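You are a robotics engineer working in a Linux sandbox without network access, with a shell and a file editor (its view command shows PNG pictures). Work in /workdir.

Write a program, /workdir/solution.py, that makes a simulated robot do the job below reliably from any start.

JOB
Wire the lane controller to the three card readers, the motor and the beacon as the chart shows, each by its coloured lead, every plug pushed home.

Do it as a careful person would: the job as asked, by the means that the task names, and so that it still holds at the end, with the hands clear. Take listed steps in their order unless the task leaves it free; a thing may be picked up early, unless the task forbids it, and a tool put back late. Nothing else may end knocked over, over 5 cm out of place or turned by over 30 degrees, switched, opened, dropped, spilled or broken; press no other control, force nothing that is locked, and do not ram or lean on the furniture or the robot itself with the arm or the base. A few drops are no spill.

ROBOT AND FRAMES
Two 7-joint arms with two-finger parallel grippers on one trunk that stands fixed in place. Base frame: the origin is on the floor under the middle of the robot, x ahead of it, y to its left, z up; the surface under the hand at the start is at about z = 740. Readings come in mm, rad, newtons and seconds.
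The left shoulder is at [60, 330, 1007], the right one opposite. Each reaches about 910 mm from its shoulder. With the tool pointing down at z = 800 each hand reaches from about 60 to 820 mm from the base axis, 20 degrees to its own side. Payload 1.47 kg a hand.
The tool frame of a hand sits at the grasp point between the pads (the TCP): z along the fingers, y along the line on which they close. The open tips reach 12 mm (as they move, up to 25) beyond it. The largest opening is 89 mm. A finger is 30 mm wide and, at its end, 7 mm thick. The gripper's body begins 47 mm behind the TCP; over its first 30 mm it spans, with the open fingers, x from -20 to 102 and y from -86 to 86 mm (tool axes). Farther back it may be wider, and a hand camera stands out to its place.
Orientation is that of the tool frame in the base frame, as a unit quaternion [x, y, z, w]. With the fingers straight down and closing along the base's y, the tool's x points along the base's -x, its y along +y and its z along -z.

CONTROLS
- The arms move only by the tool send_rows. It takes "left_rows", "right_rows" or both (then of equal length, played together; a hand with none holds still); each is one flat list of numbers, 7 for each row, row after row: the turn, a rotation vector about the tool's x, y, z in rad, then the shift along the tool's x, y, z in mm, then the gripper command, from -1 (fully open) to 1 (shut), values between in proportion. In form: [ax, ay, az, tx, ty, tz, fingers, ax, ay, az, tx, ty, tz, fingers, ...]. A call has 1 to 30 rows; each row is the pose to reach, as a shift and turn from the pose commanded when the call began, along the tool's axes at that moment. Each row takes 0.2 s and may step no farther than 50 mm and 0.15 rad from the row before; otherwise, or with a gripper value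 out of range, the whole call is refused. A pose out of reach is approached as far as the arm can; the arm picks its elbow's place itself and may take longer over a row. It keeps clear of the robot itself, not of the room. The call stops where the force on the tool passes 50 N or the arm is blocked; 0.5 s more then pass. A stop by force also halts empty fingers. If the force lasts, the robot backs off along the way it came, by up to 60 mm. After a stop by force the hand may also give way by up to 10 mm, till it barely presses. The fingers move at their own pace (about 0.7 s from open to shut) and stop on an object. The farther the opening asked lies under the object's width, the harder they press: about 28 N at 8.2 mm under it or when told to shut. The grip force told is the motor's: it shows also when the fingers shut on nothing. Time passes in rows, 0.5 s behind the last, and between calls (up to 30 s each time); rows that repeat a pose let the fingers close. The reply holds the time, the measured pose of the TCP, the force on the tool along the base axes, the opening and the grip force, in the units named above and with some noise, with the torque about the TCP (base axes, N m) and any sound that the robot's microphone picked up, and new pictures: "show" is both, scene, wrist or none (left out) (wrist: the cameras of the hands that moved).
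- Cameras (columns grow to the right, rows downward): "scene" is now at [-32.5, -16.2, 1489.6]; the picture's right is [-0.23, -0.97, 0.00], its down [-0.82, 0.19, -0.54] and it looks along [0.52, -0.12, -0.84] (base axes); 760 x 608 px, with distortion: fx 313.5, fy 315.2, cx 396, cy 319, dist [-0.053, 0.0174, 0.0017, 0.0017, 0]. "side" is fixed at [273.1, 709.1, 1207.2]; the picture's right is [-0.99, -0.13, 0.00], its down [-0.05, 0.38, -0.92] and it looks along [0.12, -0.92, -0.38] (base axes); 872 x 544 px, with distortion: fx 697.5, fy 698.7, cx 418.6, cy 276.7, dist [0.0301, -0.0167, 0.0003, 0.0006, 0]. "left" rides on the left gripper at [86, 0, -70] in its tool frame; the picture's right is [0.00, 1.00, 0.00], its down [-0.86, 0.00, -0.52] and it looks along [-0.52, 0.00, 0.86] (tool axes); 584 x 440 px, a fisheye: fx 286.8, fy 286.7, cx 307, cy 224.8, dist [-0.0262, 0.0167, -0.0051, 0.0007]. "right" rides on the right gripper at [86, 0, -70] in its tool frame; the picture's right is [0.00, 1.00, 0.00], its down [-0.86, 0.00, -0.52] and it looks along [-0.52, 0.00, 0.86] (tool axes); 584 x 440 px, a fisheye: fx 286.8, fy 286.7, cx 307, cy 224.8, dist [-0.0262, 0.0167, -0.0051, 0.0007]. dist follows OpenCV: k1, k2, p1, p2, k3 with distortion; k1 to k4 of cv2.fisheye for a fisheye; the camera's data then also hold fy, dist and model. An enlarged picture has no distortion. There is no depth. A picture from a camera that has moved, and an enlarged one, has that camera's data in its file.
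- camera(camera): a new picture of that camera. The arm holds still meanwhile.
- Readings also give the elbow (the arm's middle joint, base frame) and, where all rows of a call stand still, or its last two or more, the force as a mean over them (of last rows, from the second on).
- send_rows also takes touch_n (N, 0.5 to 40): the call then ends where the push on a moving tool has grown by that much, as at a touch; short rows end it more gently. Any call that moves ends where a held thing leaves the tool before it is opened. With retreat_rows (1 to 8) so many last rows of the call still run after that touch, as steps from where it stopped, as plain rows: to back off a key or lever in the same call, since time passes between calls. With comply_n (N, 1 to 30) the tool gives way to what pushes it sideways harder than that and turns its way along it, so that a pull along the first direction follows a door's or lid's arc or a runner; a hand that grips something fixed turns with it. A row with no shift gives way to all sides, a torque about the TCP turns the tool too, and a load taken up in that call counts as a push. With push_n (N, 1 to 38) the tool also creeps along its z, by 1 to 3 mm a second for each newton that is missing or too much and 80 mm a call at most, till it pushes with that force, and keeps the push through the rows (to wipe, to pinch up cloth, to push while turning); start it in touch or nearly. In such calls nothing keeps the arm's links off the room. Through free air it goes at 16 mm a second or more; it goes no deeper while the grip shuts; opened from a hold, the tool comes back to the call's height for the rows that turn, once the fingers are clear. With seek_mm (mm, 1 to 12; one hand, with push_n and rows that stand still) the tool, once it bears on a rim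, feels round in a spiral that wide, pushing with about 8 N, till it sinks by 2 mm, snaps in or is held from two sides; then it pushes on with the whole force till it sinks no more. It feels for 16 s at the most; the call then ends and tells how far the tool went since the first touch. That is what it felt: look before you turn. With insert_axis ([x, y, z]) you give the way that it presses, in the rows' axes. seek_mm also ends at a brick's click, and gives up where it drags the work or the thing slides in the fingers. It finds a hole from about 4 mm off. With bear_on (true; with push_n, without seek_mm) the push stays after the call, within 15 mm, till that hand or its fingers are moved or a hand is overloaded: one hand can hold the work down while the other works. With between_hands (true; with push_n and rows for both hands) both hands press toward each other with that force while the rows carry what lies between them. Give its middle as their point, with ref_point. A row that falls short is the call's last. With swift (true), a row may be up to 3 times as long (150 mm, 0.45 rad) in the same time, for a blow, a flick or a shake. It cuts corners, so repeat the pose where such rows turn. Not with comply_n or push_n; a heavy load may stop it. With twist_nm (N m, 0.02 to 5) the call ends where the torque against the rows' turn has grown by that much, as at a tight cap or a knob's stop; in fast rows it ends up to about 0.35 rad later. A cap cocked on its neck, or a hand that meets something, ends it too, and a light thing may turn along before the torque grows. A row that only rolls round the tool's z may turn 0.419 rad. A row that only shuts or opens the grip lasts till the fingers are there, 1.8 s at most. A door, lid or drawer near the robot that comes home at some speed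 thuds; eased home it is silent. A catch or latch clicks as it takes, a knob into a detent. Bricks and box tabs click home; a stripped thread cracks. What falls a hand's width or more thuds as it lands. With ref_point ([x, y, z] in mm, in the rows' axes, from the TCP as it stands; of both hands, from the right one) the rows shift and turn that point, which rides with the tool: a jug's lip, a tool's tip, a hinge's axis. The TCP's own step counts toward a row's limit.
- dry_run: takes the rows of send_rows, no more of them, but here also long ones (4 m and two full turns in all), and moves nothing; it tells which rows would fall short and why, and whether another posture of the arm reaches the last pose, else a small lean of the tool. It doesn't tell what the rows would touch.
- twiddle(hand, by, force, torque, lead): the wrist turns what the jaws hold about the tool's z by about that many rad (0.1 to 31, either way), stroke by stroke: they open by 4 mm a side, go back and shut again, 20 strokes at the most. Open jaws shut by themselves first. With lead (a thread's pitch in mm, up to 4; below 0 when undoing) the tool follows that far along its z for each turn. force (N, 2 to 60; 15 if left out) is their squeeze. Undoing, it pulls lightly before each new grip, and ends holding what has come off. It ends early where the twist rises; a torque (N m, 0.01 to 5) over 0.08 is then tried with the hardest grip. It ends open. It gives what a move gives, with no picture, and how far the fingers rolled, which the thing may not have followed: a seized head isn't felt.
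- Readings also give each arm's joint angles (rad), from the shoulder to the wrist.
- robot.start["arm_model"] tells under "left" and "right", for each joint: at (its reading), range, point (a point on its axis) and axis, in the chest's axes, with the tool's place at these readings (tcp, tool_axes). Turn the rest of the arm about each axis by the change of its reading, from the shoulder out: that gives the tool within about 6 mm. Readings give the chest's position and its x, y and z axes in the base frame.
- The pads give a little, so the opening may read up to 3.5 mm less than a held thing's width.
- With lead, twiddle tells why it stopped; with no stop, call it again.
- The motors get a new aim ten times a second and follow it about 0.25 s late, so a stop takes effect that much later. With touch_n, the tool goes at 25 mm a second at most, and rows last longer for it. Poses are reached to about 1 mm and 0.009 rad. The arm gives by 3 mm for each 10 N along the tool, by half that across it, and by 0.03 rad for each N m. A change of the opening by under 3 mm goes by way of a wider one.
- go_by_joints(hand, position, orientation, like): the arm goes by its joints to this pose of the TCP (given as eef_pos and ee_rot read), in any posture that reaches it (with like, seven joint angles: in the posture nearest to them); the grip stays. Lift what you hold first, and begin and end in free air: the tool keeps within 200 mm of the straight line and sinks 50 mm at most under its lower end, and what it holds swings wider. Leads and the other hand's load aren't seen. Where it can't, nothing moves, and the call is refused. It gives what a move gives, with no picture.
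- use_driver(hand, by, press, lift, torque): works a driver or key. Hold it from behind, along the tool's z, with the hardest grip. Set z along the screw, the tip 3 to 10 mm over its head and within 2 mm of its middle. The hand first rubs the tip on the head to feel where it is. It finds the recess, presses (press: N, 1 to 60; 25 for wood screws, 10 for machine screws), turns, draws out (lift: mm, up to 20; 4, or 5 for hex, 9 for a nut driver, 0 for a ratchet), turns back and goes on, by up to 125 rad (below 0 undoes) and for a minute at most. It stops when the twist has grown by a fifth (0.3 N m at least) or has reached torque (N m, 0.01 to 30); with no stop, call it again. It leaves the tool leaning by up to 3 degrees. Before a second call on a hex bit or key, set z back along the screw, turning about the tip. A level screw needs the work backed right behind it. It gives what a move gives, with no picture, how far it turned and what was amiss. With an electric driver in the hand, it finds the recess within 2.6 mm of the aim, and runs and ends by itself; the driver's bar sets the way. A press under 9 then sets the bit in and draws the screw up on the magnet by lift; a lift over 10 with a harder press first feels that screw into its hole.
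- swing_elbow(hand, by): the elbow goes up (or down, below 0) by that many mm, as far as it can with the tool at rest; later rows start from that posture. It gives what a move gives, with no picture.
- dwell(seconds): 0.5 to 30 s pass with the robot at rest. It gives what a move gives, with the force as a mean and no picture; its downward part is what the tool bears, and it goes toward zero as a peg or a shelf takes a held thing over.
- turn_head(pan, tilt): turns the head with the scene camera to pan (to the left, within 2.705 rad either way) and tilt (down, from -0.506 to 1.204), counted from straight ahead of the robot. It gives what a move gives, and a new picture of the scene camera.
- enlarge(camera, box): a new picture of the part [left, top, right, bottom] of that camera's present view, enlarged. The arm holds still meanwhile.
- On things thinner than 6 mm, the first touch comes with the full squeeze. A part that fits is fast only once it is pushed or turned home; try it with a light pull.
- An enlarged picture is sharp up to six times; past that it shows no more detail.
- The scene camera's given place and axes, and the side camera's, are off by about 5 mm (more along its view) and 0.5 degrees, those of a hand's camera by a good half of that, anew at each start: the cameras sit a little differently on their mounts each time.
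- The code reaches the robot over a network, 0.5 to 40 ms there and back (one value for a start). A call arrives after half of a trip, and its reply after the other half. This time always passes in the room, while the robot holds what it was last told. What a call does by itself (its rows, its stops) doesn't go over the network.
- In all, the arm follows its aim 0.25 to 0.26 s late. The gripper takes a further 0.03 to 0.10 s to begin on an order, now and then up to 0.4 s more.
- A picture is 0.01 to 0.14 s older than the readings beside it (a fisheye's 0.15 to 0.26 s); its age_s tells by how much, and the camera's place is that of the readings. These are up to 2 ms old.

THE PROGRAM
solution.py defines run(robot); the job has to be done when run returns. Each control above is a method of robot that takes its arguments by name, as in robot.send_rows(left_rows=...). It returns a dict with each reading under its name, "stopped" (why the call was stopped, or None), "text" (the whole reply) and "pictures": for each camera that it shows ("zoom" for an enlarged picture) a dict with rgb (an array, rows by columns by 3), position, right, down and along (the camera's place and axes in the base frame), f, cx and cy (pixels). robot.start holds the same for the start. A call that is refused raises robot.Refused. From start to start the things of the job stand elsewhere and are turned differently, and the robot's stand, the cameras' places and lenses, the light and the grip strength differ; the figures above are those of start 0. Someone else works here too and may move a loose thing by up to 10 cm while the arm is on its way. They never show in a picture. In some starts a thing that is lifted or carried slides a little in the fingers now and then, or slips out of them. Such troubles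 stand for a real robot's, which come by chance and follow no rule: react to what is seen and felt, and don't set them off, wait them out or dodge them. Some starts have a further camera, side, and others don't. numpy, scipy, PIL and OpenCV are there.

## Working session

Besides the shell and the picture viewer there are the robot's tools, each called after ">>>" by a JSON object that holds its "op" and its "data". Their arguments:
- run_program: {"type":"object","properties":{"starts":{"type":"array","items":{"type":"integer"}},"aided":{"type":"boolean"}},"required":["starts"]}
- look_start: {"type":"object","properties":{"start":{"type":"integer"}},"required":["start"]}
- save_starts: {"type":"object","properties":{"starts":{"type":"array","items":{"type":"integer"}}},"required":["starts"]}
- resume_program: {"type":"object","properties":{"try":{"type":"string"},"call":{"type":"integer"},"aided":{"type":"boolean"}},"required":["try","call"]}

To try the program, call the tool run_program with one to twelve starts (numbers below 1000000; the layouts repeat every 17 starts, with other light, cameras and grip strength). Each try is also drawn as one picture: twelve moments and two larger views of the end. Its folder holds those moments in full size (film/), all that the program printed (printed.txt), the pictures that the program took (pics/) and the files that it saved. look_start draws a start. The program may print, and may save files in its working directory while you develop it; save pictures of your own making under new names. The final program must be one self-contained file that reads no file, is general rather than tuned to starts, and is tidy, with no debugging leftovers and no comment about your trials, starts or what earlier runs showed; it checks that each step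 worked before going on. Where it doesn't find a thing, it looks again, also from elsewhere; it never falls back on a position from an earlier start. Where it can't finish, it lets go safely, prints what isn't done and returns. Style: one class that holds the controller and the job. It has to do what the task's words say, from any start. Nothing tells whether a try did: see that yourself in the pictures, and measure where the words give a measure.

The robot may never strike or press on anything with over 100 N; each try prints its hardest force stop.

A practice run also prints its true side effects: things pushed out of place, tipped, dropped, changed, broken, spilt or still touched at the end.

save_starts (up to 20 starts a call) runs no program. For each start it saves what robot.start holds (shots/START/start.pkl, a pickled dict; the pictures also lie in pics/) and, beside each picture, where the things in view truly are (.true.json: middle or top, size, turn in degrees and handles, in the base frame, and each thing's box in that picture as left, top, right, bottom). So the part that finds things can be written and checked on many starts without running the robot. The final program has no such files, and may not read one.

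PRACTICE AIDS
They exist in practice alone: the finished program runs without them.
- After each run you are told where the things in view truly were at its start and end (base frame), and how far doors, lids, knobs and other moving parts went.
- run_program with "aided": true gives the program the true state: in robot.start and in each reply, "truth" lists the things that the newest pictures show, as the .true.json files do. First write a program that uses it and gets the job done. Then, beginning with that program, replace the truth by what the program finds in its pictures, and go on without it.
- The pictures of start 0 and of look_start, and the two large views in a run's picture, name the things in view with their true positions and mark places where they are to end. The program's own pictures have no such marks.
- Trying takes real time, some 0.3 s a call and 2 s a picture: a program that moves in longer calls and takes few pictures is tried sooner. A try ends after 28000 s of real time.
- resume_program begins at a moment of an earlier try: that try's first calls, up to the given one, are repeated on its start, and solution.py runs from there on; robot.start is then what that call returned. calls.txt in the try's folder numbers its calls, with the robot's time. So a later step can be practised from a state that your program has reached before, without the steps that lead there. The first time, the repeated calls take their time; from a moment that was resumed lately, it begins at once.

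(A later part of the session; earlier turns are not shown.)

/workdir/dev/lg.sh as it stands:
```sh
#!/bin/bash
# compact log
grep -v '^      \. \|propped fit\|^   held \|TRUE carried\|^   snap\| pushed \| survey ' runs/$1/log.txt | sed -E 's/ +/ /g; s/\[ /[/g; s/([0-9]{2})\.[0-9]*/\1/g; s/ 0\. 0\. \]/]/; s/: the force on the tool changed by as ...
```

View /workdir/v/t.png

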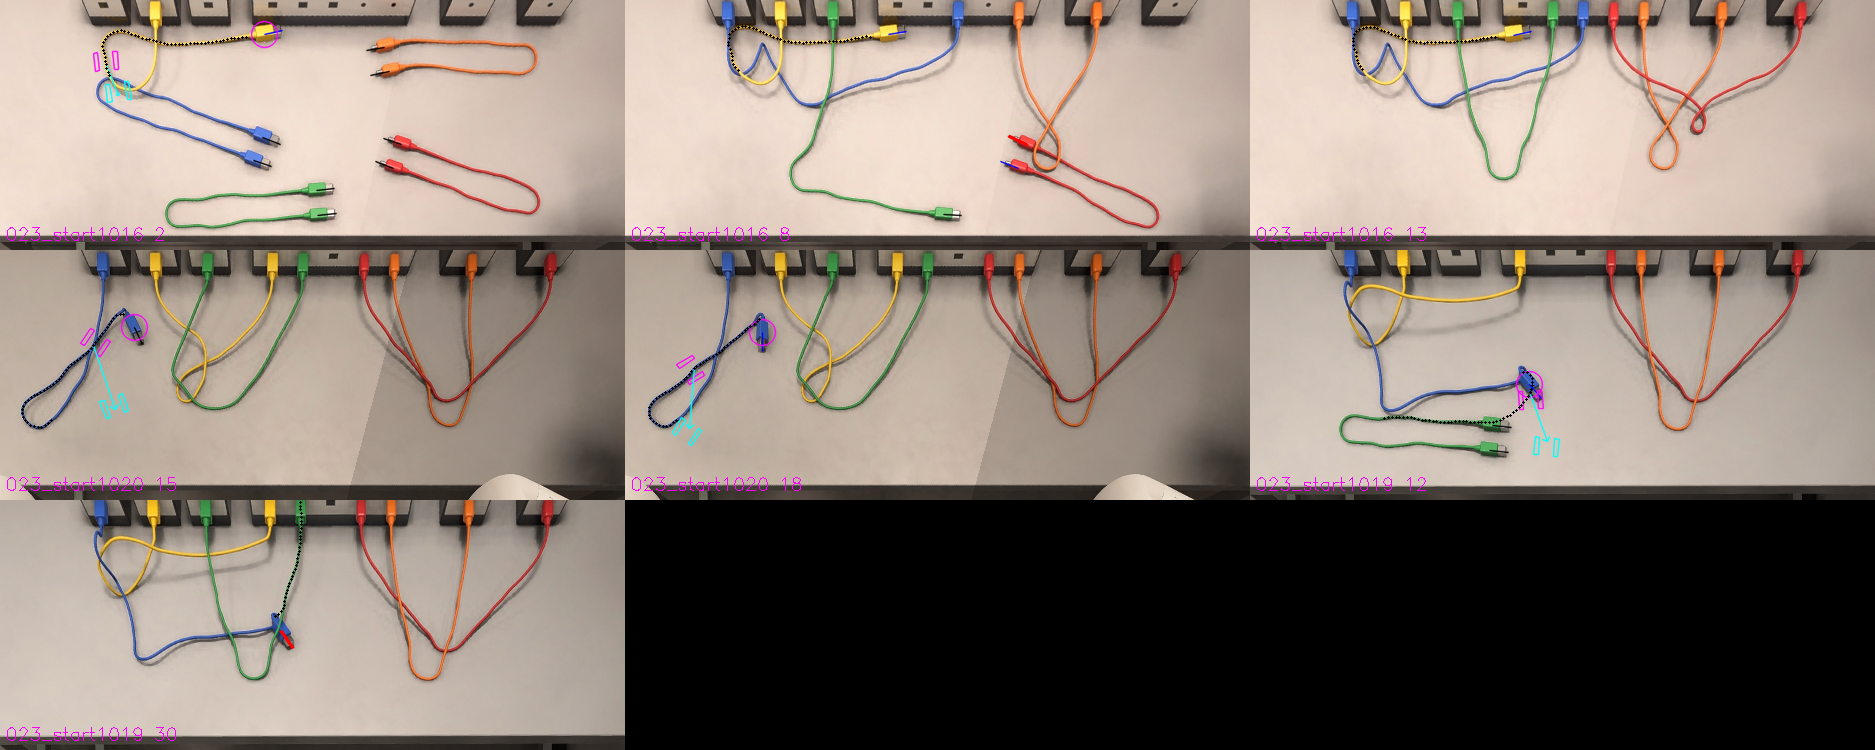

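>>> {"op": "run_program", "data": {"starts": [1033,1050,1067,1036,1037,1030,1047,1022,1023,1024,1025,1026]}}

```text
start 1033: the program ran to its end; ended at 765 s after 387 calls; force stops 0; side effects: none; picture: runs/027_start1033/film.png
truly, at the start (base frame, mm): yellow lead middle [560.0, 117.0, 743.0]; yellow plug middle [560.0, -23.0, 747.0], turned -172.0 degrees; yellow plug middle [599.0, -17.0, 747.0], turned -172.0 degrees; green lead middle [321.0, 36.0, 743.0]; green plug middle [311.0, -103.0, 747.0], turned -176.0 degrees; green plug middle [351.0, -100.0, 747.0], turned -176.0 degrees; blue lead middle [472.0, 138.0, 743.0]; blue plug middle [398.0, 0.0, 747.0], turned 159.0 degrees; blue plug middle [436.0, -14.0, 747.0], turned 159.0 degrees; red lead middle [362.0, -356.0, 743.0]; red plug middle [387.0, -221.0, 747.0], turned -19.0 degrees; red plug middle [425.0, -234.0, 747.0], turned -19.0 degrees; orange lead middle [566.0, -346.0, 743.0]; orange plug middle [541.0, -216.0, 747.0], turned 12.0 degrees; orange plug middle [580.0, -207.0, 747.0], turned 12.0 degrees
truly, at the end (base frame, mm): yellow lead middle [485.0, 70.0, 759.0]; yellow plug middle [602.0, 150.0, 780.0], turned -91.0 degrees; yellow plug middle [602.0, -27.0, 780.0], turned -91.0 degrees; green lead middle [470.0, 0.0, 760.0]; green plug middle [602.0, -74.0, 780.0], turned -90.0 degrees; green plug middle [602.0, 70.0, 780.0], turned -90.0 degrees; blue lead middle [481.0, 55.0, 757.0]; blue plug middle [602.0, -120.0, 780.0], turned -90.0 degrees; blue plug middle [602.0, 230.0, 780.0], turned -90.0 degrees; red lead middle [489.0, -308.0, 762.0]; red plug middle [601.0, -166.0, 780.0], turned -89.0 degrees; red plug middle [601.0, -450.0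, 780.0], turned -90.0 degrees; orange lead middle [489.0, -249.0, 757.0]; orange plug middle [601.0, -330.0, 781.0], turned -90.0 degrees; orange plug middle [601.0, -212.0, 780.0], turned -90.0 degrees
Done: every plug is home.
steps 18 tows 6 setbacks 2 leant 0 refused 3

start 1050: the program ran to its end; ended at 685 s after 351 calls; force stops 0; side effects: none; picture: runs/027_start1050/film.png
truly, at the start (base frame, mm): yellow lead middle [560.0, 117.0, 743.0]; yellow plug middle [560.0, -23.0, 747.0], turned -172.0 degrees; yellow plug middle [599.0, -17.0, 747.0], turned -172.0 degrees; green lead middle [321.0, 36.0, 743.0]; green plug middle [311.0, -103.0, 747.0], turned -176.0 degrees; green plug middle [351.0, -100.0, 747.0], turned -176.0 degrees; blue lead middle [472.0, 138.0, 743.0]; blue plug middle [398.0, 0.0, 747.0], turned 159.0 degrees; blue plug middle [436.0, -14.0, 747.0], turned 159.0 degrees; red lead middle [362.0, -356.0, 743.0]; red plug middle [387.0, -221.0, 747.0], turned -19.0 degrees; red plug middle [425.0, -234.0, 747.0], turned -19.0 degrees; orange lead middle [566.0, -346.0, 743.0]; orange plug middle [541.0, -216.0, 747.0], turned 12.0 degrees; orange plug middle [580.0, -207.0, 747.0], turned 12.0 degrees
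truly, at the end (base frame, mm): yellow lead middle [493.0, 70.0, 759.0]; yellow plug middle [602.0, 150.0, 780.0], turned -90.0 degrees; yellow plug middle [602.0, -28.0, 780.0], turned -90.0 degrees; green lead middle [470.0, 1.0, 760.0]; green plug middle [602.0, -74.0, 781.0], turned -90.0 degrees; green plug middle [602.0, 70.0, 780.0], turned -90.0 degrees; blue lead middle [481.0, 52.0, 757.0]; blue plug middle [602.0, -120.0, 780.0], turned -90.0 degrees; blue plug middle [602.0, 230.0, 780.0], turned -90.0 degrees; red lead middle [489.0, -308.0, 762.0]; red plug middle [601.0, -166.0, 781.0], turned -90.0 degrees; red plug middle [601.0, -450.0, 780.0], turned -90.0 degrees; orange lead middle [480.0, -264.0, 758.0]; orange plug middle [601.0, -330.0, 780.0], turned -90.0 degrees; orange plug middle [601.0, -212.0, 780.0], turned -90.0 degrees
Done: every plug is home.
steps 15 tows 5 setbacks 0 leant 0 refused 3

start 1067: the program ran to its end; ended at 670 s after 348 calls; force stops 0; side effects: none; picture: runs/027_start1067/film.png
truly, at the start (base frame, mm): yellow lead middle [560.0, 117.0, 743.0]; yellow plug middle [560.0, -23.0, 747.0], turned -172.0 degrees; yellow plug middle [599.0, -17.0, 747.0], turned -172.0 degrees; green lead middle [321.0, 36.0, 743.0]; green plug middle [311.0, -103.0, 747.0], turned -176.0 degrees; green plug middle [351.0, -100.0, 747.0], turned -176.0 degrees; blue lead middle [472.0, 138.0, 743.0]; blue plug middle [398.0, 0.0, 747.0], turned 159.0 degrees; blue plug middle [436.0, -14.0, 747.0], turned 159.0 degrees; red lead middle [362.0, -356.0, 743.0]; red plug middle [387.0, -221.0, 747.0], turned -19.0 degrees; red plug middle [425.0, -234.0, 747.0], turned -19.0 degrees; orange lead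 middle [566.0, -346.0, 743.0]; orange plug middle [541.0, -216.0, 747.0], turned 12.0 degrees; orange plug middle [580.0, -207.0, 747.0], turned 12.0 degrees
truly, at the end (base frame, mm): yellow lead middle [492.0, 84.0, 756.0]; yellow plug middle [602.0, 150.0, 780.0], turned -89.0 degrees; yellow plug middle [602.0, -27.0, 780.0], turned -92.0 degrees; green lead middle [470.0, 0.0, 760.0]; green plug middle [602.0, -74.0, 781.0], turned -90.0 degrees; green plug middle [602.0, 70.0, 780.0], turned -90.0 degrees; blue lead middle [480.0, 56.0, 760.0]; blue plug middle [602.0, -119.0, 780.0], turned -90.0 degrees; blue plug middle [602.0, 230.0, 780.0], turned -89.0 degrees; red lead middle [508.0, -307.0, 765.0]; red plug middle [601.0, -450.0, 780.0], turned -91.0 degrees; red plug middle [601.0, -166.0, 781.0], turned -90.0 degrees; orange lead middle [479.0, -262.0, 757.0]; orange plug middle [601.0, -330.0, 780.0], turned -90.0 degrees; orange plug middle [601.0, -212.0, 780.0], turned -90.0 degrees
Done: every plug is home.
steps 15 tows 4 setbacks 1 leant 0 refused 3

start 1036: the program ran to its end; ended at 536 s after 271 calls; force stops 0; side effects: none; picture: runs/027_start1036/film.png
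truly, at the start (base frame, mm): yellow lead middle [668.0, 256.0, 743.0]; yellow plug middle [605.0, 137.0, 747.0], turned 150.0 degrees; yellow plug middle [639.0, 117.0, 747.0], turned 150.0 degrees; green lead middle [470.0, 258.0, 743.0]; green plug middle [435.0, 124.0, 747.0], turned 173.0 degrees; green plug middle [474.0, 119.0, 747.0], turned 173.0 degrees; blue lead middle [534.0, 221.0, 743.0]; blue plug middle [510.0, 66.0, 747.0], turned 179.0 degrees; blue plug middle [550.0, 65.0, 747.0], turned 179.0 degrees; red lead middle [572.0, -241.0, 744.0]; red plug middle [476.0, -139.0, 747.0], turned 30.0 degrees; red plug middle [520.0, -115.0, 747.0], turned 34.0 degrees; orange lead middle [519.0, -150.0, 743.0]; orange plug middle [508.0, -12.0, 747.0], turned -7.0 degrees; orange plug middle [548.0, -18.0, 747.0], turned -2.0 degrees
truly, at the end (base frame, mm): yellow lead middle [640.0, 227.0, 773.0]; yellow plug middle [702.0, 73.0, 780.0], turned -92.0 degrees; yellow plug middle [702.0, 250.0, 780.0], turned -90.0 degrees; green lead middle [570.0, 100.0, 760.0]; green plug middle [702.0, 26.0, 780.0], turned -90.0 degrees; green plug middle [702.0, 170.0, 780.0], turned -90.0 degrees; blue lead middle [583.0, 157.0, 757.0]; blue plug middle [702.0, -20.0, 781.0], turned -90.0 degrees; blue plug middle [702.0, 330.0, 780.0], turned -90.0 degrees; red lead middle [589.0, -208.0, 761.0]; red plug middle [700.0, -66.0, 781.0], turned -90.0 degrees; red plug middle [700.0, -350.0, 781.0], turned -90.0 degrees; orange lead middle [569.0, -174.0, 760.0]; orange plug middle [701.0, -112.0, 781.0], turned -90.0 degrees; orange plug middle [701.0, -230.0, 780.0], turned -90.0 degrees
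Done: every plug is home.
steps 10 tows 0 setbacks 0 leant 0 refused 0

start 1037: the program ran to its end; ended at 586 s after 295 calls; force stops 0; side effects: none; picture: runs/027_start1037/film.png
truly, at the start (base frame, mm): yellow lead middle [485.0, 57.0, 743.0]; yellow plug middle [472.0, -81.0, 747.0], turned -177.0 degrees; yellow plug middle [512.0, -79.0, 747.0], turned -177.0 degrees; green lead middle [318.0, -9.0, 747.0]; green plug middle [281.0, -141.0, 747.0], turned 172.0 degrees; green plug middle [320.0, -147.0, 747.0], turned 172.0 degrees; blue lead middle [317.0, 145.0, 743.0]; blue plug middle [359.0, -6.0, 747.0], turned -157.0 degrees; blue plug middle [396.0, 10.0, 747.0], turned -157.0 degrees; red lead middle [338.0, -366.0, 743.0]; red plug middle [328.0, -229.0, 747.0], turned -4.0 degrees; red plug middle [368.0, -232.0, 747.0], turned -4.0 degrees; orange lead middle [397.0, -296.0, 743.0]; orange plug middle [420.0, -158.0, 747.0], turned -37.0 degrees; orange plug middle [452.0, -182.0, 747.0], turned -37.0 degrees
truly, at the end (base frame, mm): yellow lead middle [444.0, 69.0, 761.0]; yellow plug middle [552.0, 150.0, 780.0], turned -89.0 degrees; yellow plug middle [552.0, -28.0, 780.0], turned -90.0 degrees; green lead middle [419.0, 0.0, 762.0]; green plug middle [552.0, -74.0, 780.0], turned -90.0 degrees; green plug middle [552.0, 70.0, 780.0], turned -90.0 degrees; blue lead middle [430.0, 56.0, 759.0]; blue plug middle [552.0, -120.0, 781.0], turned -90.0 degrees; blue plug middle [552.0, 230.0, 780.0], turned -90.0 degrees; red lead middle [439.0, -308.0, 762.0]; red plug middle [551.0, -166.0, 780.0], turned -90.0 degrees; red plug middle [551.0, -450.0, 780.0], turned -90.0 degrees; orange lead middle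 [423.0, -294.0, 757.0]; orange plug middle [551.0, -212.0, 780.0], turned -90.0 degrees; orange plug middle [551.0, -330.0, 780.0], turned -90.0 degrees
Done: every plug is home.
steps 12 tows 1 setbacks 1 leant 0 refused 0

start 1030: the program ran to its end; ended at 1275 s after 715 calls; force stops 0; side effects: none; picture: runs/027_start1030/film.png
truly, at the start (base frame, mm): yellow lead middle [650.0, 191.0, 743.0]; yellow plug middle [632.0, 53.0, 747.0], turned -179.0 degrees; yellow plug middle [672.0, 54.0, 747.0], turned -179.0 degrees; green lead middle [478.0, 383.0, 745.0]; green plug middle [427.0, 254.0, 747.0], turned 171.0 degrees; green plug middle [465.0, 245.0, 747.0], turned 164.0 degrees; blue lead middle [494.0, 339.0, 753.0]; blue plug middle [514.0, 185.0, 748.0], turned -120.0 degrees; blue plug middle [555.0, 198.0, 748.0], turned -114.0 degrees; red lead middle [372.0, -70.0, 736.0]; red plug middle [430.0, 54.0, 747.0], turned -34.0 degrees; red plug middle [463.0, 31.0, 747.0], turned -34.0 degrees; orange lead middle [642.0, -183.0, 743.0]; orange plug middle [577.0, -66.0, 747.0], turned 28.0 degrees; orange plug middle [612.0, -47.0, 747.0], turned 28.0 degrees
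truly, at the end (base frame, mm): yellow lead middle [652.0, 310.0, 760.0]; yellow plug middle [702.0, 350.0, 780.0], turned -89.0 degrees; yellow plug middle [702.0, 172.0, 780.0], turned -91.0 degrees; green lead middle [573.0, 211.0, 756.0]; green plug middle [702.0, 126.0, 781.0], turned -90.0 degrees; green plug middle [702.0, 270.0, 780.0], turned -90.0 degrees; blue lead middle [588.0, 280.0, 760.0]; blue plug middle [702.0, 80.0, 780.0], turned -92.0 degrees; blue plug middle [702.0, 430.0, 780.0], turned -89.0 degrees; red lead middle [588.0, -108.0, 762.0]; red plug middle [700.0, 34.0, 780.0], turned -90.0 degrees; red plug middle [700.0, -250.0, 780.0], turned -91.0 degrees; orange lead middle [581.0, -86.0, 756.0]; orange plug middle [701.0, -130.0, 780.0], turned -89.0 degrees; orange plug middle [700.0, -12.0, 781.0], turned -90.0 degrees
Done: every plug is home.
steps 38 tows 9 setbacks 18 leant 0 refused 0

start 1047: the program ran to its end; ended at 949 s after 511 calls; force stops 0; side effects: none; picture: runs/027_start1047/film.png
truly, at the start (base frame, mm): yellow lead middle [650.0, 192.0, 743.0]; yellow plug middle [632.0, 54.0, 747.0], turned -179.0 degrees; yellow plug middle [672.0, 54.0, 747.0], turned -179.0 degrees; green lead middle [478.0, 383.0, 745.0]; green plug middle [427.0, 254.0, 747.0], turned 171.0 degrees; green plug middle [465.0, 245.0, 747.0], turned 164.0 degrees; blue lead middle [493.0, 339.0, 753.0]; blue plug middle [514.0, 185.0, 748.0], turned -120.0 degrees; blue plug middle [555.0, 198.0, 748.0], turned -114.0 degrees; red lead middle [372.0, -70.0, 736.0]; red plug middle [430.0, 54.0, 747.0], turned -34.0 degrees; red plug middle [463.0, 31.0, 747.0], turned -34.0 degrees; orange lead middle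 [642.0, -183.0, 743.0]; orange plug middle [577.0, -66.0, 747.0], turned 28.0 degrees; orange plug middle [612.0, -47.0, 747.0], turned 28.0 degrees
truly, at the end (base frame, mm): yellow lead middle [654.0, 306.0, 760.0]; yellow plug middle [702.0, 350.0, 780.0], turned -90.0 degrees; yellow plug middle [702.0, 172.0, 780.0], turned -90.0 degrees; green lead middle [572.0, 189.0, 757.0]; green plug middle [701.0, 127.0, 781.0], turned -91.0 degrees; green plug middle [702.0, 270.0, 780.0], turned -90.0 degrees; blue lead middle [576.0, 255.0, 759.0]; blue plug middle [702.0, 81.0, 780.0], turned -92.0 degrees; blue plug middle [702.0, 430.0, 780.0], turned -89.0 degrees; red lead middle [588.0, -108.0, 762.0]; red plug middle [701.0, 34.0, 780.0], turned -90.0 degrees; red plug middle [701.0, -250.0, 781.0], turned -90.0 degrees; orange lead middle [570.0, -64.0, 758.0]; orange plug middle [701.0, -12.0, 781.0], turned -90.0 degrees; orange plug middle [700.0, -130.0, 781.0], turned -89.0 degrees
Done: every plug is home.
steps 26 tows 7 setbacks 10 leant 0 refused 0

start 1022: the program ran to its end; ended at 587 s after 303 calls; force stops 0; side effects: none; picture: runs/027_start1022/film.png
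truly, at the start (base frame, mm): yellow lead middle [542.0, 330.0, 743.0]; yellow plug middle [560.0, 192.0, 747.0], turned -165.0 degrees; yellow plug middle [598.0, 203.0, 747.0], turned -165.0 degrees; green lead middle [374.0, 264.0, 744.0]; green plug middle [322.0, 140.0, 747.0], turned 176.0 degrees; green plug middle [363.0, 120.0, 747.0], turned 167.0 degrees; blue lead middle [398.0, 288.0, 745.0]; blue plug middle [420.0, 132.0, 747.0], turned -166.0 degrees; blue plug middle [458.0, 144.0, 747.0], turned -165.0 degrees; red lead middle [441.0, -117.0, 743.0]; red plug middle [387.0, 10.0, 747.0], turned 15.0 degrees; red plug middle [426.0, 20.0, 747.0], turned 15.0 degrees; orange lead middle [523.0, -95.0, 743.0]; orange plug middle [522.0, 42.0, 747.0], turned -8.0 degrees; orange plug middle [562.0, 37.0, 747.0], turned -8.0 degrees
truly, at the end (base frame, mm): yellow lead middle [493.0, 284.0, 756.0]; yellow plug middle [602.0, 350.0, 780.0], turned -90.0 degrees; yellow plug middle [602.0, 173.0, 780.0], turned -92.0 degrees; green lead middle [470.0, 203.0, 762.0]; green plug middle [602.0, 126.0, 781.0], turned -90.0 degrees; green plug middle [602.0, 270.0, 780.0], turned -90.0 degrees; blue lead middle [506.0, 258.0, 763.0]; blue plug middle [602.0, 80.0, 780.0], turned -90.0 degrees; blue plug middle [602.0, 430.0, 780.0], turned -89.0 degrees; red lead middle [500.0, -108.0, 761.0]; red plug middle [600.0, 34.0, 781.0], turned -90.0 degrees; red plug middle [601.0, -250.0, 781.0], turned -90.0 degrees; orange lead middle [482.0, -89.0, 760.0]; orange plug middle [601.0, -130.0, 780.0], turned -90.0 degrees; orange plug middle [600.0, -12.0, 781.0], turned -89.0 degrees
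Done: every plug is home.
steps 12 tows 2 setbacks 0 leant 0 refused 3

start 1023: the program ran to its end; ended at 527 s after 271 calls; force stops 0; side effects: none; picture: runs/027_start1023/film.png
truly, at the start (base frame, mm): yellow lead middle [596.0, 38.0, 743.0]; yellow plug middle [600.0, -103.0, 747.0], turned -151.0 degrees; yellow plug middle [635.0, -84.0, 747.0], turned -151.0 degrees; green lead middle [452.0, 238.0, 743.0]; green plug middle [452.0, 98.0, 747.0], turned -172.0 degrees; green plug middle [491.0, 104.0, 747.0], turned -172.0 degrees; blue lead middle [552.0, 148.0, 743.0]; blue plug middle [527.0, -7.0, 747.0], turned 178.0 degrees; blue plug middle [567.0, -8.0, 747.0], turned 178.0 degrees; red lead middle [482.0, -255.0, 743.0]; red plug middle [490.0, -118.0, 747.0], turned -12.0 degrees; red plug middle [529.0, -126.0, 747.0], turned -12.0 degrees; orange lead middle [616.0, -335.0, 743.0]; orange plug middle [559.0, -210.0, 747.0], turned 16.0 degrees; orange plug middle [598.0, -199.0, 747.0], turned 16.0 degrees
truly, at the end (base frame, mm): yellow lead middle [601.0, 111.0, 760.0]; yellow plug middle [702.0, 22.0, 780.0], turned -90.0 degrees; yellow plug middle [702.0, 200.0, 780.0], turned -89.0 degrees; green lead middle [570.0, 50.0, 760.0]; green plug middle [702.0, -24.0, 781.0], turned -90.0 degrees; green plug middle [702.0, 120.0, 780.0], turned -90.0 degrees; blue lead middle [604.0, 129.0, 759.0]; blue plug middle [702.0, -69.0, 780.0], turned -92.0 degrees; blue plug middle [702.0, 280.0, 780.0], turned -89.0 degrees; red lead middle [588.0, -258.0, 763.0]; red plug middle [701.0, -116.0, 781.0], turned -90.0 degrees; red plug middle [701.0, -400.0, 780.0], turned -90.0 degrees; orange lead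 middle [570.0, -229.0, 757.0]; orange plug middle [701.0, -162.0, 780.0], turned -89.0 degrees; orange plug middle [701.0, -280.0, 780.0], turned -90.0 degrees
Done: every plug is home.
steps 10 tows 0 setbacks 0 leant 0 refused 0

start 1024: the program ran to its end; ended at 670 s after 332 calls; force stops 0; side effects: none; picture: runs/027_start1024/film.png
truly, at the start (base frame, mm): yellow lead middle [582.0, 287.0, 743.0]; yellow plug middle [535.0, 164.0, 747.0], turned 154.0 degrees; yellow plug middle [571.0, 146.0, 747.0], turned 154.0 degrees; green lead middle [278.0, 52.0, 739.0]; green plug middle [326.0, -79.0, 747.0], turned -152.0 degrees; green plug middle [361.0, -60.0, 747.0], turned -152.0 degrees; blue lead middle [525.0, 130.0, 743.0]; blue plug middle [556.0, 17.0, 747.0], turned 154.0 degrees; blue plug middle [592.0, 0.0, 747.0], turned 154.0 degrees; red lead middle [517.0, -323.0, 743.0]; red plug middle [488.0, -189.0, 747.0], turned 4.0 degrees; red plug middle [528.0, -186.0, 747.0], turned 4.0 degrees; orange lead middle [425.0, -151.0, 743.0]; orange plug middle [411.0, -14.0, 747.0], turned -3.0 degrees; orange plug middle [451.0, -16.0, 747.0], turned -3.0 degrees
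truly, at the end (base frame, mm): yellow lead middle [488.0, 161.0, 757.0]; yellow plug middle [602.0, 250.0, 780.0], turned -90.0 degrees; yellow plug middle [602.0, 72.0, 780.0], turned -90.0 degrees; green lead middle [470.0, 101.0, 760.0]; green plug middle [602.0, 26.0, 780.0], turned -90.0 degrees; green plug middle [602.0, 170.0, 780.0], turned -90.0 degrees; blue lead middle [510.0, 160.0, 764.0]; blue plug middle [602.0, 330.0, 780.0], turned -90.0 degrees; blue plug middle [602.0, -20.0, 781.0], turned -90.0 degrees; red lead middle [489.0, -208.0, 760.0]; red plug middle [601.0, -66.0, 780.0], turned -89.0 degrees; red plug middle [601.0, -350.0, 780.0], turned -90.0 degrees; orange lead middle [469.0, -174.0, 760.0]; orange plug middle [601.0, -112.0, 781.0], turned -90.0 degrees; orange plug middle [601.0, -230.0, 781.0], turned -90.0 degrees
Done: every plug is home.
steps 14 tows 4 setbacks 0 leant 0 refused 0

start 1025: the program ran to its end; ended at 559 s after 286 calls; force stops 0; side effects: none; picture: runs/027_start1025/film.png
truly, at the start (base frame, mm): yellow lead middle [499.0, 94.0, 743.0]; yellow plug middle [539.0, -40.0, 747.0], turned -154.0 degrees; yellow plug middle [575.0, -21.0, 747.0], turned -156.0 degrees; green lead middle [309.0, 163.0, 743.0]; green plug middle [311.0, 24.0, 747.0], turned -171.0 degrees; green plug middle [351.0, 30.0, 747.0], turned -171.0 degrees; blue lead middle [456.0, 191.0, 744.0]; blue plug middle [397.0, 47.0, 747.0], turned 165.0 degrees; blue plug middle [433.0, 36.0, 747.0], turned 171.0 degrees; red lead middle [327.0, -243.0, 743.0]; red plug middle [324.0, -106.0, 747.0], turned -7.0 degrees; red plug middle [364.0, -111.0, 747.0], turned -7.0 degrees; orange lead middle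 [502.0, -398.0, 743.0]; orange plug middle [502.0, -261.0, 747.0], turned -8.0 degrees; orange plug middle [542.0, -267.0, 747.0], turned -8.0 degrees
truly, at the end (base frame, mm): yellow lead middle [492.0, 116.0, 758.0]; yellow plug middle [602.0, 200.0, 780.0], turned -89.0 degrees; yellow plug middle [602.0, 22.0, 780.0], turned -90.0 degrees; green lead middle [470.0, 51.0, 760.0]; green plug middle [602.0, -23.0, 781.0], turned -90.0 degrees; green plug middle [602.0, 120.0, 780.0], turned -90.0 degrees; blue lead middle [480.0, 106.0, 759.0]; blue plug middle [602.0, -70.0, 780.0], turned -90.0 degrees; blue plug middle [602.0, 280.0, 780.0], turned -90.0 degrees; red lead middle [488.0, -258.0, 763.0]; red plug middle [601.0, -116.0, 781.0], turned -90.0 degrees; red plug middle [601.0, -400.0, 780.0], turned -90.0 degrees; orange lead middle [469.0, -222.0, 758.0]; orange plug middle [601.0, -162.0, 781.0], turned -90.0 degrees; orange plug middle [601.0, -280.0, 781.0], turned -90.0 degrees
Done: every plug is home.
steps 11 tows 1 setbacks 0 leant 0 refused 0

start 1026: the program ran to its end; ended at 1142 s after 650 calls; force stops 0; side effects: none; picture: runs/027_start1026/film.png
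truly, at the start (base frame, mm): yellow lead middle [685.0, 290.0, 751.0]; yellow plug middle [641.0, 162.0, 747.0], turned 163.0 degrees; yellow plug middle [680.0, 150.0, 747.0], turned 163.0 degrees; green lead middle [384.0, 302.0, 740.0]; green plug middle [431.0, 171.0, 747.0], turned -152.0 degrees; green plug middle [466.0, 190.0, 747.0], turned -152.0 degrees; blue lead middle [601.0, 261.0, 743.0]; blue plug middle [521.0, 127.0, 747.0], turned 157.0 degrees; blue plug middle [557.0, 111.0, 747.0], turned 157.0 degrees; red lead middle [502.0, -267.0, 743.0]; red plug middle [492.0, -131.0, 747.0], turned -4.0 degrees; red plug middle [532.0, -134.0, 747.0], turned -4.0 degrees; orange lead middle [583.0, -122.0, 743.0]; orange plug middle [592.0, 17.0, 747.0], turned -19.0 degrees; orange plug middle [630.0, 4.0, 747.0], turned -19.0 degrees
truly, at the end (base frame, mm): yellow lead middle [494.0, 339.0, 755.0]; yellow plug middle [702.0, 300.0, 780.0], turned -90.0 degrees; yellow plug middle [353.0, 373.0, 647.0], turned -120.0 degrees; green lead middle [570.0, 150.0, 760.0]; green plug middle [702.0, 76.0, 781.0], turned -90.0 degrees; green plug middle [702.0, 220.0, 780.0], turned -90.0 degrees; blue lead middle [584.0, 202.0, 760.0]; blue plug middle [702.0, 30.0, 780.0], turned -90.0 degrees; blue plug middle [702.0, 380.0, 780.0], turned -90.0 degrees; red lead middle [602.0, -176.0, 758.0]; red plug middle [701.0, -16.0, 780.0], turned -89.0 degrees; red plug middle [701.0, -300.0, 780.0], turned -90.0 degrees; orange lead middle [572.0, -125.0, 758.0]; orange plug middle [701.0, -62.0, 780.0], turned -90.0 degrees; orange plug middle [700.0, -180.0, 781.0], turned -90.0 degrees
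Not done: these leads aren't wired: yellow.
steps 45 tows 16 setbacks 26 leant 0 refused 3
```

```bash
cd /workdir; dev/lg.sh 027_start1026 | grep -E 'WIRE|TOW|Setb|!#' | cut -c1-150 | head -24; rm -f v/t.png; python3 dev/steps.py 027_start1026 0 12
```

```text
#52 WIRE yellow [640 163 747 253] fit 0.96 -> 1 left 0.1
#74 TOW yellow [680 152 747 264] fit 0.94 left at [643 402 743 568] grip [648 404 768 748 14 0. ] to [586 384 768 31 14 0. ] crowd 0 cost 589 cpu 2.9
#89 TOW yellow [681 153 747 275] fit 0.94 left at [672 212 743 469] grip [670 213 769 692 31 0. ] to [570 179 769 6.6 31 0. ] crowd 0 cost 274 cpu 3.1
#104 WIRE yellow [626 158 747 322] fit 0.94 -> 3 left 0.26
Setback: a yellow plug stands on its narrow side.
#119 TOW yellow [627 155 747 312] fit 0.90 left at [558 264 743 464] grip [560 263 769 507 31 0. ] to [409 324 774 124 31 -54] crowd 1 cost 444 cpu 1.
#134 WIRE yellow [525 255 747 328] fit 0.86 -> 3 left 0.26
Setback: a yellow plug stands on its narrow side.
#149 TOW yellow [525 249 747 314 0. 0.] fit 0.79 fl left at [493 284 743 498] grip [497 281 768 678 14 0. ] to [482 331 772 -41 14 -54] crowd 0 cost 5
#164 WIRE yellow [310 398 747 26] fit 0.73 fl -> 3 right 0.42
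 !#171 send_rows ['right hand out of reach, approached as far as the arm can: row 3 (row 3: the arm would meet the other arm; short by 10 mm and 0.0 r
 !#172 send_rows ['right hand out of reach, approached as far as the arm can: row 1 (row 1: the arm would meet the other arm; short by 31 mm and 0.017
Setback: the right hand fell short.
 !#174 send_rows ['right hand out of reach, approached as far as the arm can: row 1 (row 1: the arm would meet the other arm; short by 12 mm and 0.0 r
#177 WIRE yellow [316 387 747 218] fit 0.81 COV fl -> 3 left 0.1
Setback: a yellow plug isn't where it was seen.
#186 TOW yellow [317 387 747 218] fit 0.81 COV fl left at [390 422 743 356] grip [385 423 768 536 14 0. ] to [427 443 768 176 14 0. ] crowd 0 cost 92 
#201 TOW yellow [317 380 747 220] fit 0.75 COV fl left at [390 417 743 359] grip [396 417 768 359 14 0. ] to [451 445 768 -0.5 14 0. ] crowd 0 cost 94
Setback: the yellow lead doesn't lie free where it was to be pinched.
#210 WIRE red [531 -132 747 85] fit 0.90 fl -> 9 right 0.1
#233 WIRE red [491 -130 747 82] fit 0.90 -> 6 right 0.26
#255 WIRE orange [628 5.6 747 71] fit 0.96 -> 8 right 0.26
#277 WIRE orange [589 -9.4 747 50] fit 0.89 -> 7 right 0.26
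#298 WIRE yellow [317 380 747 220] fit 0.76 COV fl -> 3 left 0.1
```

View /workdir/v/t.png

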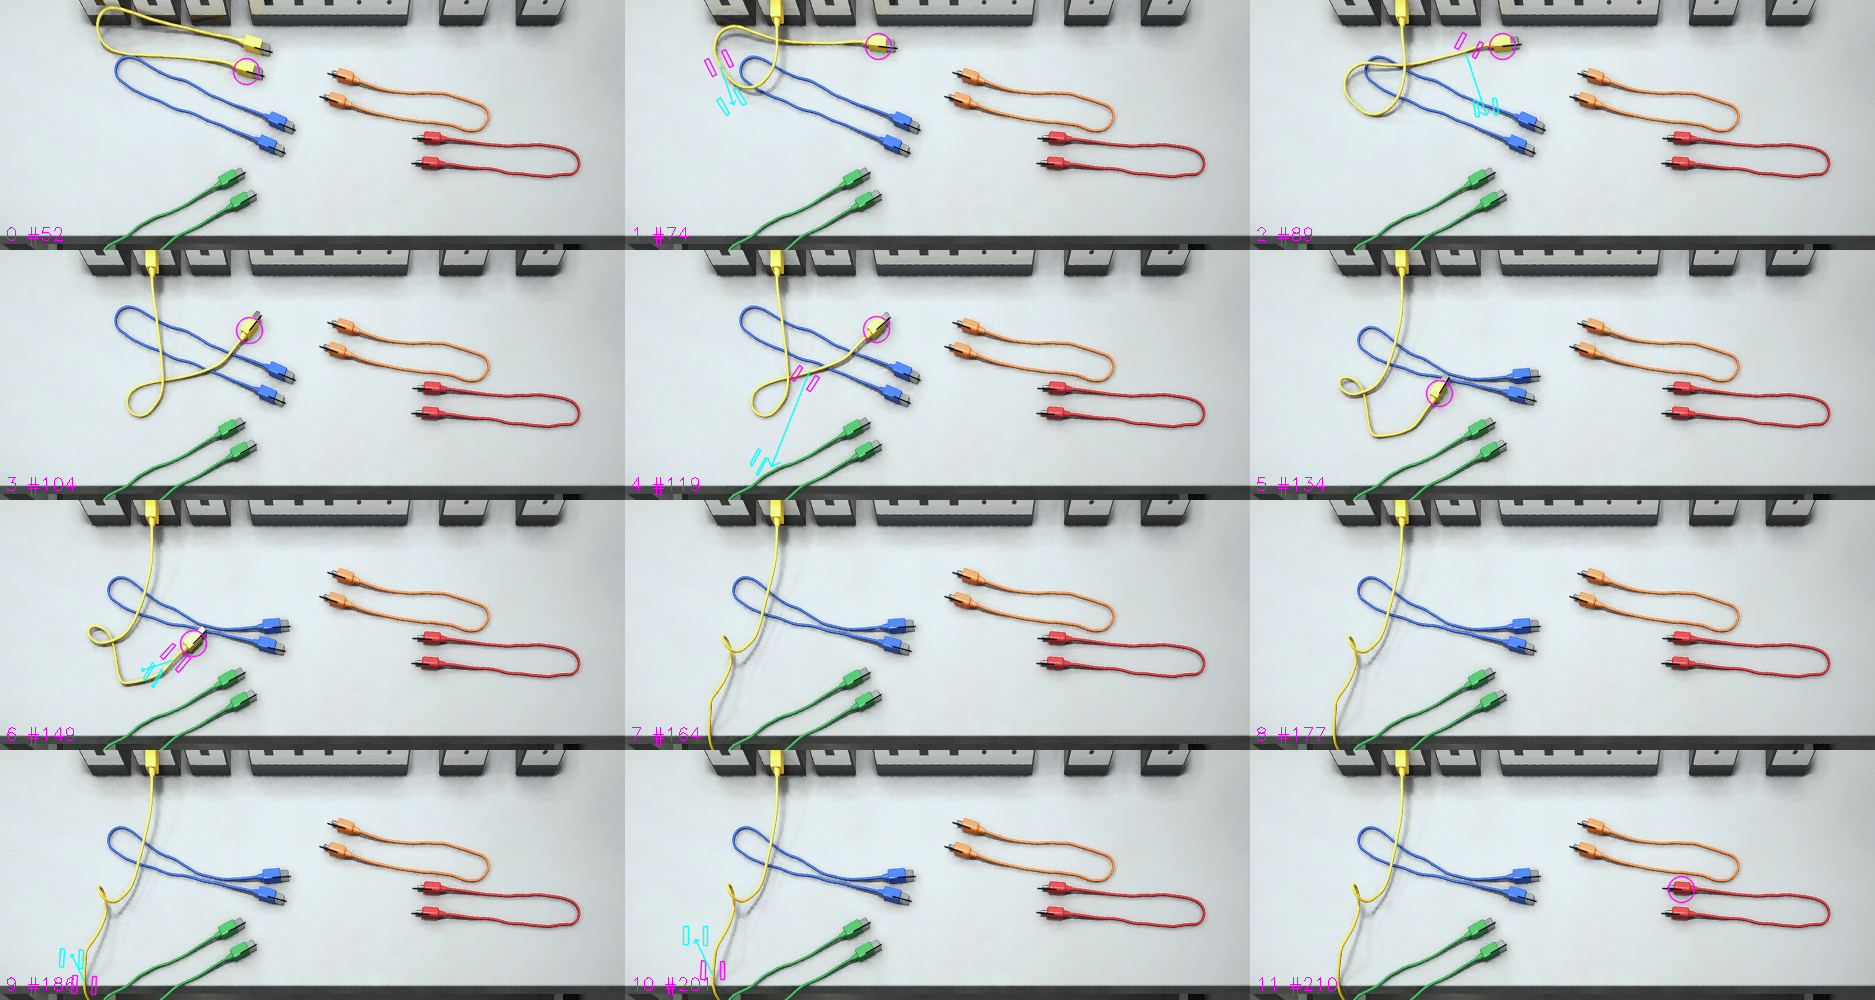

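```bash
cd /workdir && grep -A1 -E '^#(15[0-9]|16[0-2]) ' runs/027_start1026/moves.txt | grep '^#' | cut -c1-200; sed -n '155,164p' runs/027_start1026/calls.txt | cut -c1-300;  dev/lg.sh 027_start1026 | grep -E 'TOW|Setb|!#' | cut -c1-130 | sed -n '14,34p'
```

```text
#150 t269.8 go_by_joints left 0 [414.1 329.1 904.6 -41.4  14.8  -0.1] [-0.916, -0.609, 0.799, 2.658, 0.813, 0.935, -1.403] w 23.8 0.0 F [0.3, 0.5, -0.6] []
#151 t271.5 send_rows left 6 [444.9 327.8 831.4 -41.5  14.9   0.1] [-1.037, -0.225, 1.031, 2.651, 0.768, 0.534, -1.377] w 23.8 0.0 F [0.5, -0.4, 0.1] ["left joints allow a turn about the tool's z of: 
#153 t273.5 send_rows left 7 [495.1 278.7 791.  -41.5  14.9   0.1] [-0.922, 0.251, 0.948, 2.546, -0.131, 0.251, -0.609] w 23.8 0.1 F [0.3, -0.3, -0.4] ["left joints allow a turn about the tool's z of:
#154 t275.6 send_rows left 8 [495.5 278.8 769.6 -41.5  14.9   0.1] [-0.784, 0.314, 0.789, 2.539, -0.234, 0.19, -0.539] w 23.8 0.1 F [0.2, 0.2, 1.0] ["left joints allow a turn about the tool's z of: [3
#155 t276.7 send_rows left 3 [495.3 278.5 768.3 -41.5  14.9  -0.4] [-0.791, 0.323, 0.792, 2.536, -0.23, 0.194, -0.545] w 23.8 0.1 F [0.5, 0.5, 0.4] ["left joints allow a turn about the tool's z of: [3
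#156 t278.4 send_rows left 4 [495.4 278.6 768.6 -41.4  15.   -0.3] [-0.792, 0.323, 0.796, 2.538, -0.229, 0.194, -0.546] w 3.6 20.7 F [0.6, 0.3, 1.0] ["left joints allow a turn about the tool's z of: [
#157 t282.6 send_rows left 17 [483.  331.3 793.3 -41.7  14.9 -54.6] [-1.121, 0.906, 0.897, 1.883, 0.077, 1.279, -0.855] w 3.5 20.8 F [0.5, -0.1, 0.1] ["left joints allow a turn about the tool's z of: 
#158 t284.3 send_rows left 6 [482.8 331.4 779.1 -41.6  14.7 -54.5] [-1.105, 0.932, 0.876, 1.878, 0.065, 1.258, -0.864] w 3.5 21.0 F [0.5, -0.7, -0.1] ["left joints allow a turn about the tool's z of: 
#159 t286.0 send_rows left 4 [482.6 331.5 778.  -41.   14.6 -54.5] [-1.108, 0.93, 0.874, 1.885, 0.068, 1.25, -0.864] w 23.9 0.0 F [0.1, -0.2, 0.3] ["left joints allow a turn about the tool's z of: [2.
#160 t287.1 send_rows left 3 [493.7 359.1 798.5 -41.2  14.9 -54.5] [-1.115, 0.923, 0.873, 1.792, 0.068, 1.349, -0.864] w 23.9 0.0 F [0.8, -0.1, 0.1] ["left joints allow a turn about the tool's z of: [
#161 t288.5 send_rows left 4 [463.  356.6 904.7 -41.3  14.7 -54.2] [-1.304, 0.667, 1.045, 1.902, 0.195, 1.496, -0.845] w 23.9 0.3 F [-0.1, 0.7, -0.1] ["left joints allow a turn about the tool's z of: 
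#162 t290.8 go_by_joints left 0 [ 299.9  459.8 1020.4    0.1    0.1    0.1] [-0.478, -0.724, -0.012, 2.501, -0.009, 1.361, -0.483] w 23.9 0.1 F [1.0, -0.7, 0.2] []
#166 t298.5 go_by_joints right 0 [251.3 -70.  963.4  13.3  11.8   0.1] [1.794, -0.801, -0.642, 2.611, -0.677, 1.194, 1.309] w 88.4 0.1 F [0.9, -0.2, 0.0] []
155 276.7 s send_rows
156 278.4 s send_rows
157 282.6 s send_rows
158 284.3 s send_rows
159 286.0 s send_rows
160 287.1 s send_rows
161 288.5 s send_rows
162 290.8 s go_by_joints
163 290.8 s enlarge
164 290.8 s enlarge
Setback: the yellow lead doesn't lie free where it was to be pinched.
Setback: a yellow plug isn't where it was seen.
Setback: a yellow plug isn't where it was seen.
#404 TOW yellow [317 381 747 215] fit 0.78 left at [356 409 743 395 ] grip [352 406 768 575 14 0. ] to [431 496 768 -131 14 0. ] c
Setback: the yellow lead doesn't lie free where it was to be pinched.
#413 TOW yellow [317 381 747 215] fit 0.79 left at [426 413 743 353] grip [421 414 768 533 14 0. ] to [468 427 768 173 14 0. ] cro
Setback: the yellow lead doesn't lie free where it was to be pinched.
Setback: a yellow plug isn't where it was seen.
#431 TOW yellow [317 381 747 215] fit 0.78 left at [459 399 743 330] grip [454 401 768 510 14 0. ] to [508 408 768 150 14 0. ] cro
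Setback: a yellow plug isn't where it was seen.
Setback: a yellow plug isn't where it was seen.
Setback: a yellow plug isn't where it was seen.
Setback: a yellow plug isn't where it was seen.
#482 TOW yellow [315 361 747 218] fit 0.81 left at [446 390 743 334 ] grip [441 392 768 514 14 0. ] to [492 403 768 153 14 0. ] cr
Setback: the yellow lead doesn't lie free where it was to be pinched.
Setback: a yellow plug isn't where it was seen.
#500 TOW yellow [315 361 747 218] fit 0.82 left at [480 377 743 347] grip [474 378 768 527 14 0. ] to [544 385 768 167 14 0. ] cro
Setback: a yellow plug isn't where it was seen.
Setback: a yellow plug isn't where it was seen.
Setback: a yellow plug isn't where it was seen.
Setback: a yellow plug isn't where it was seen.
```

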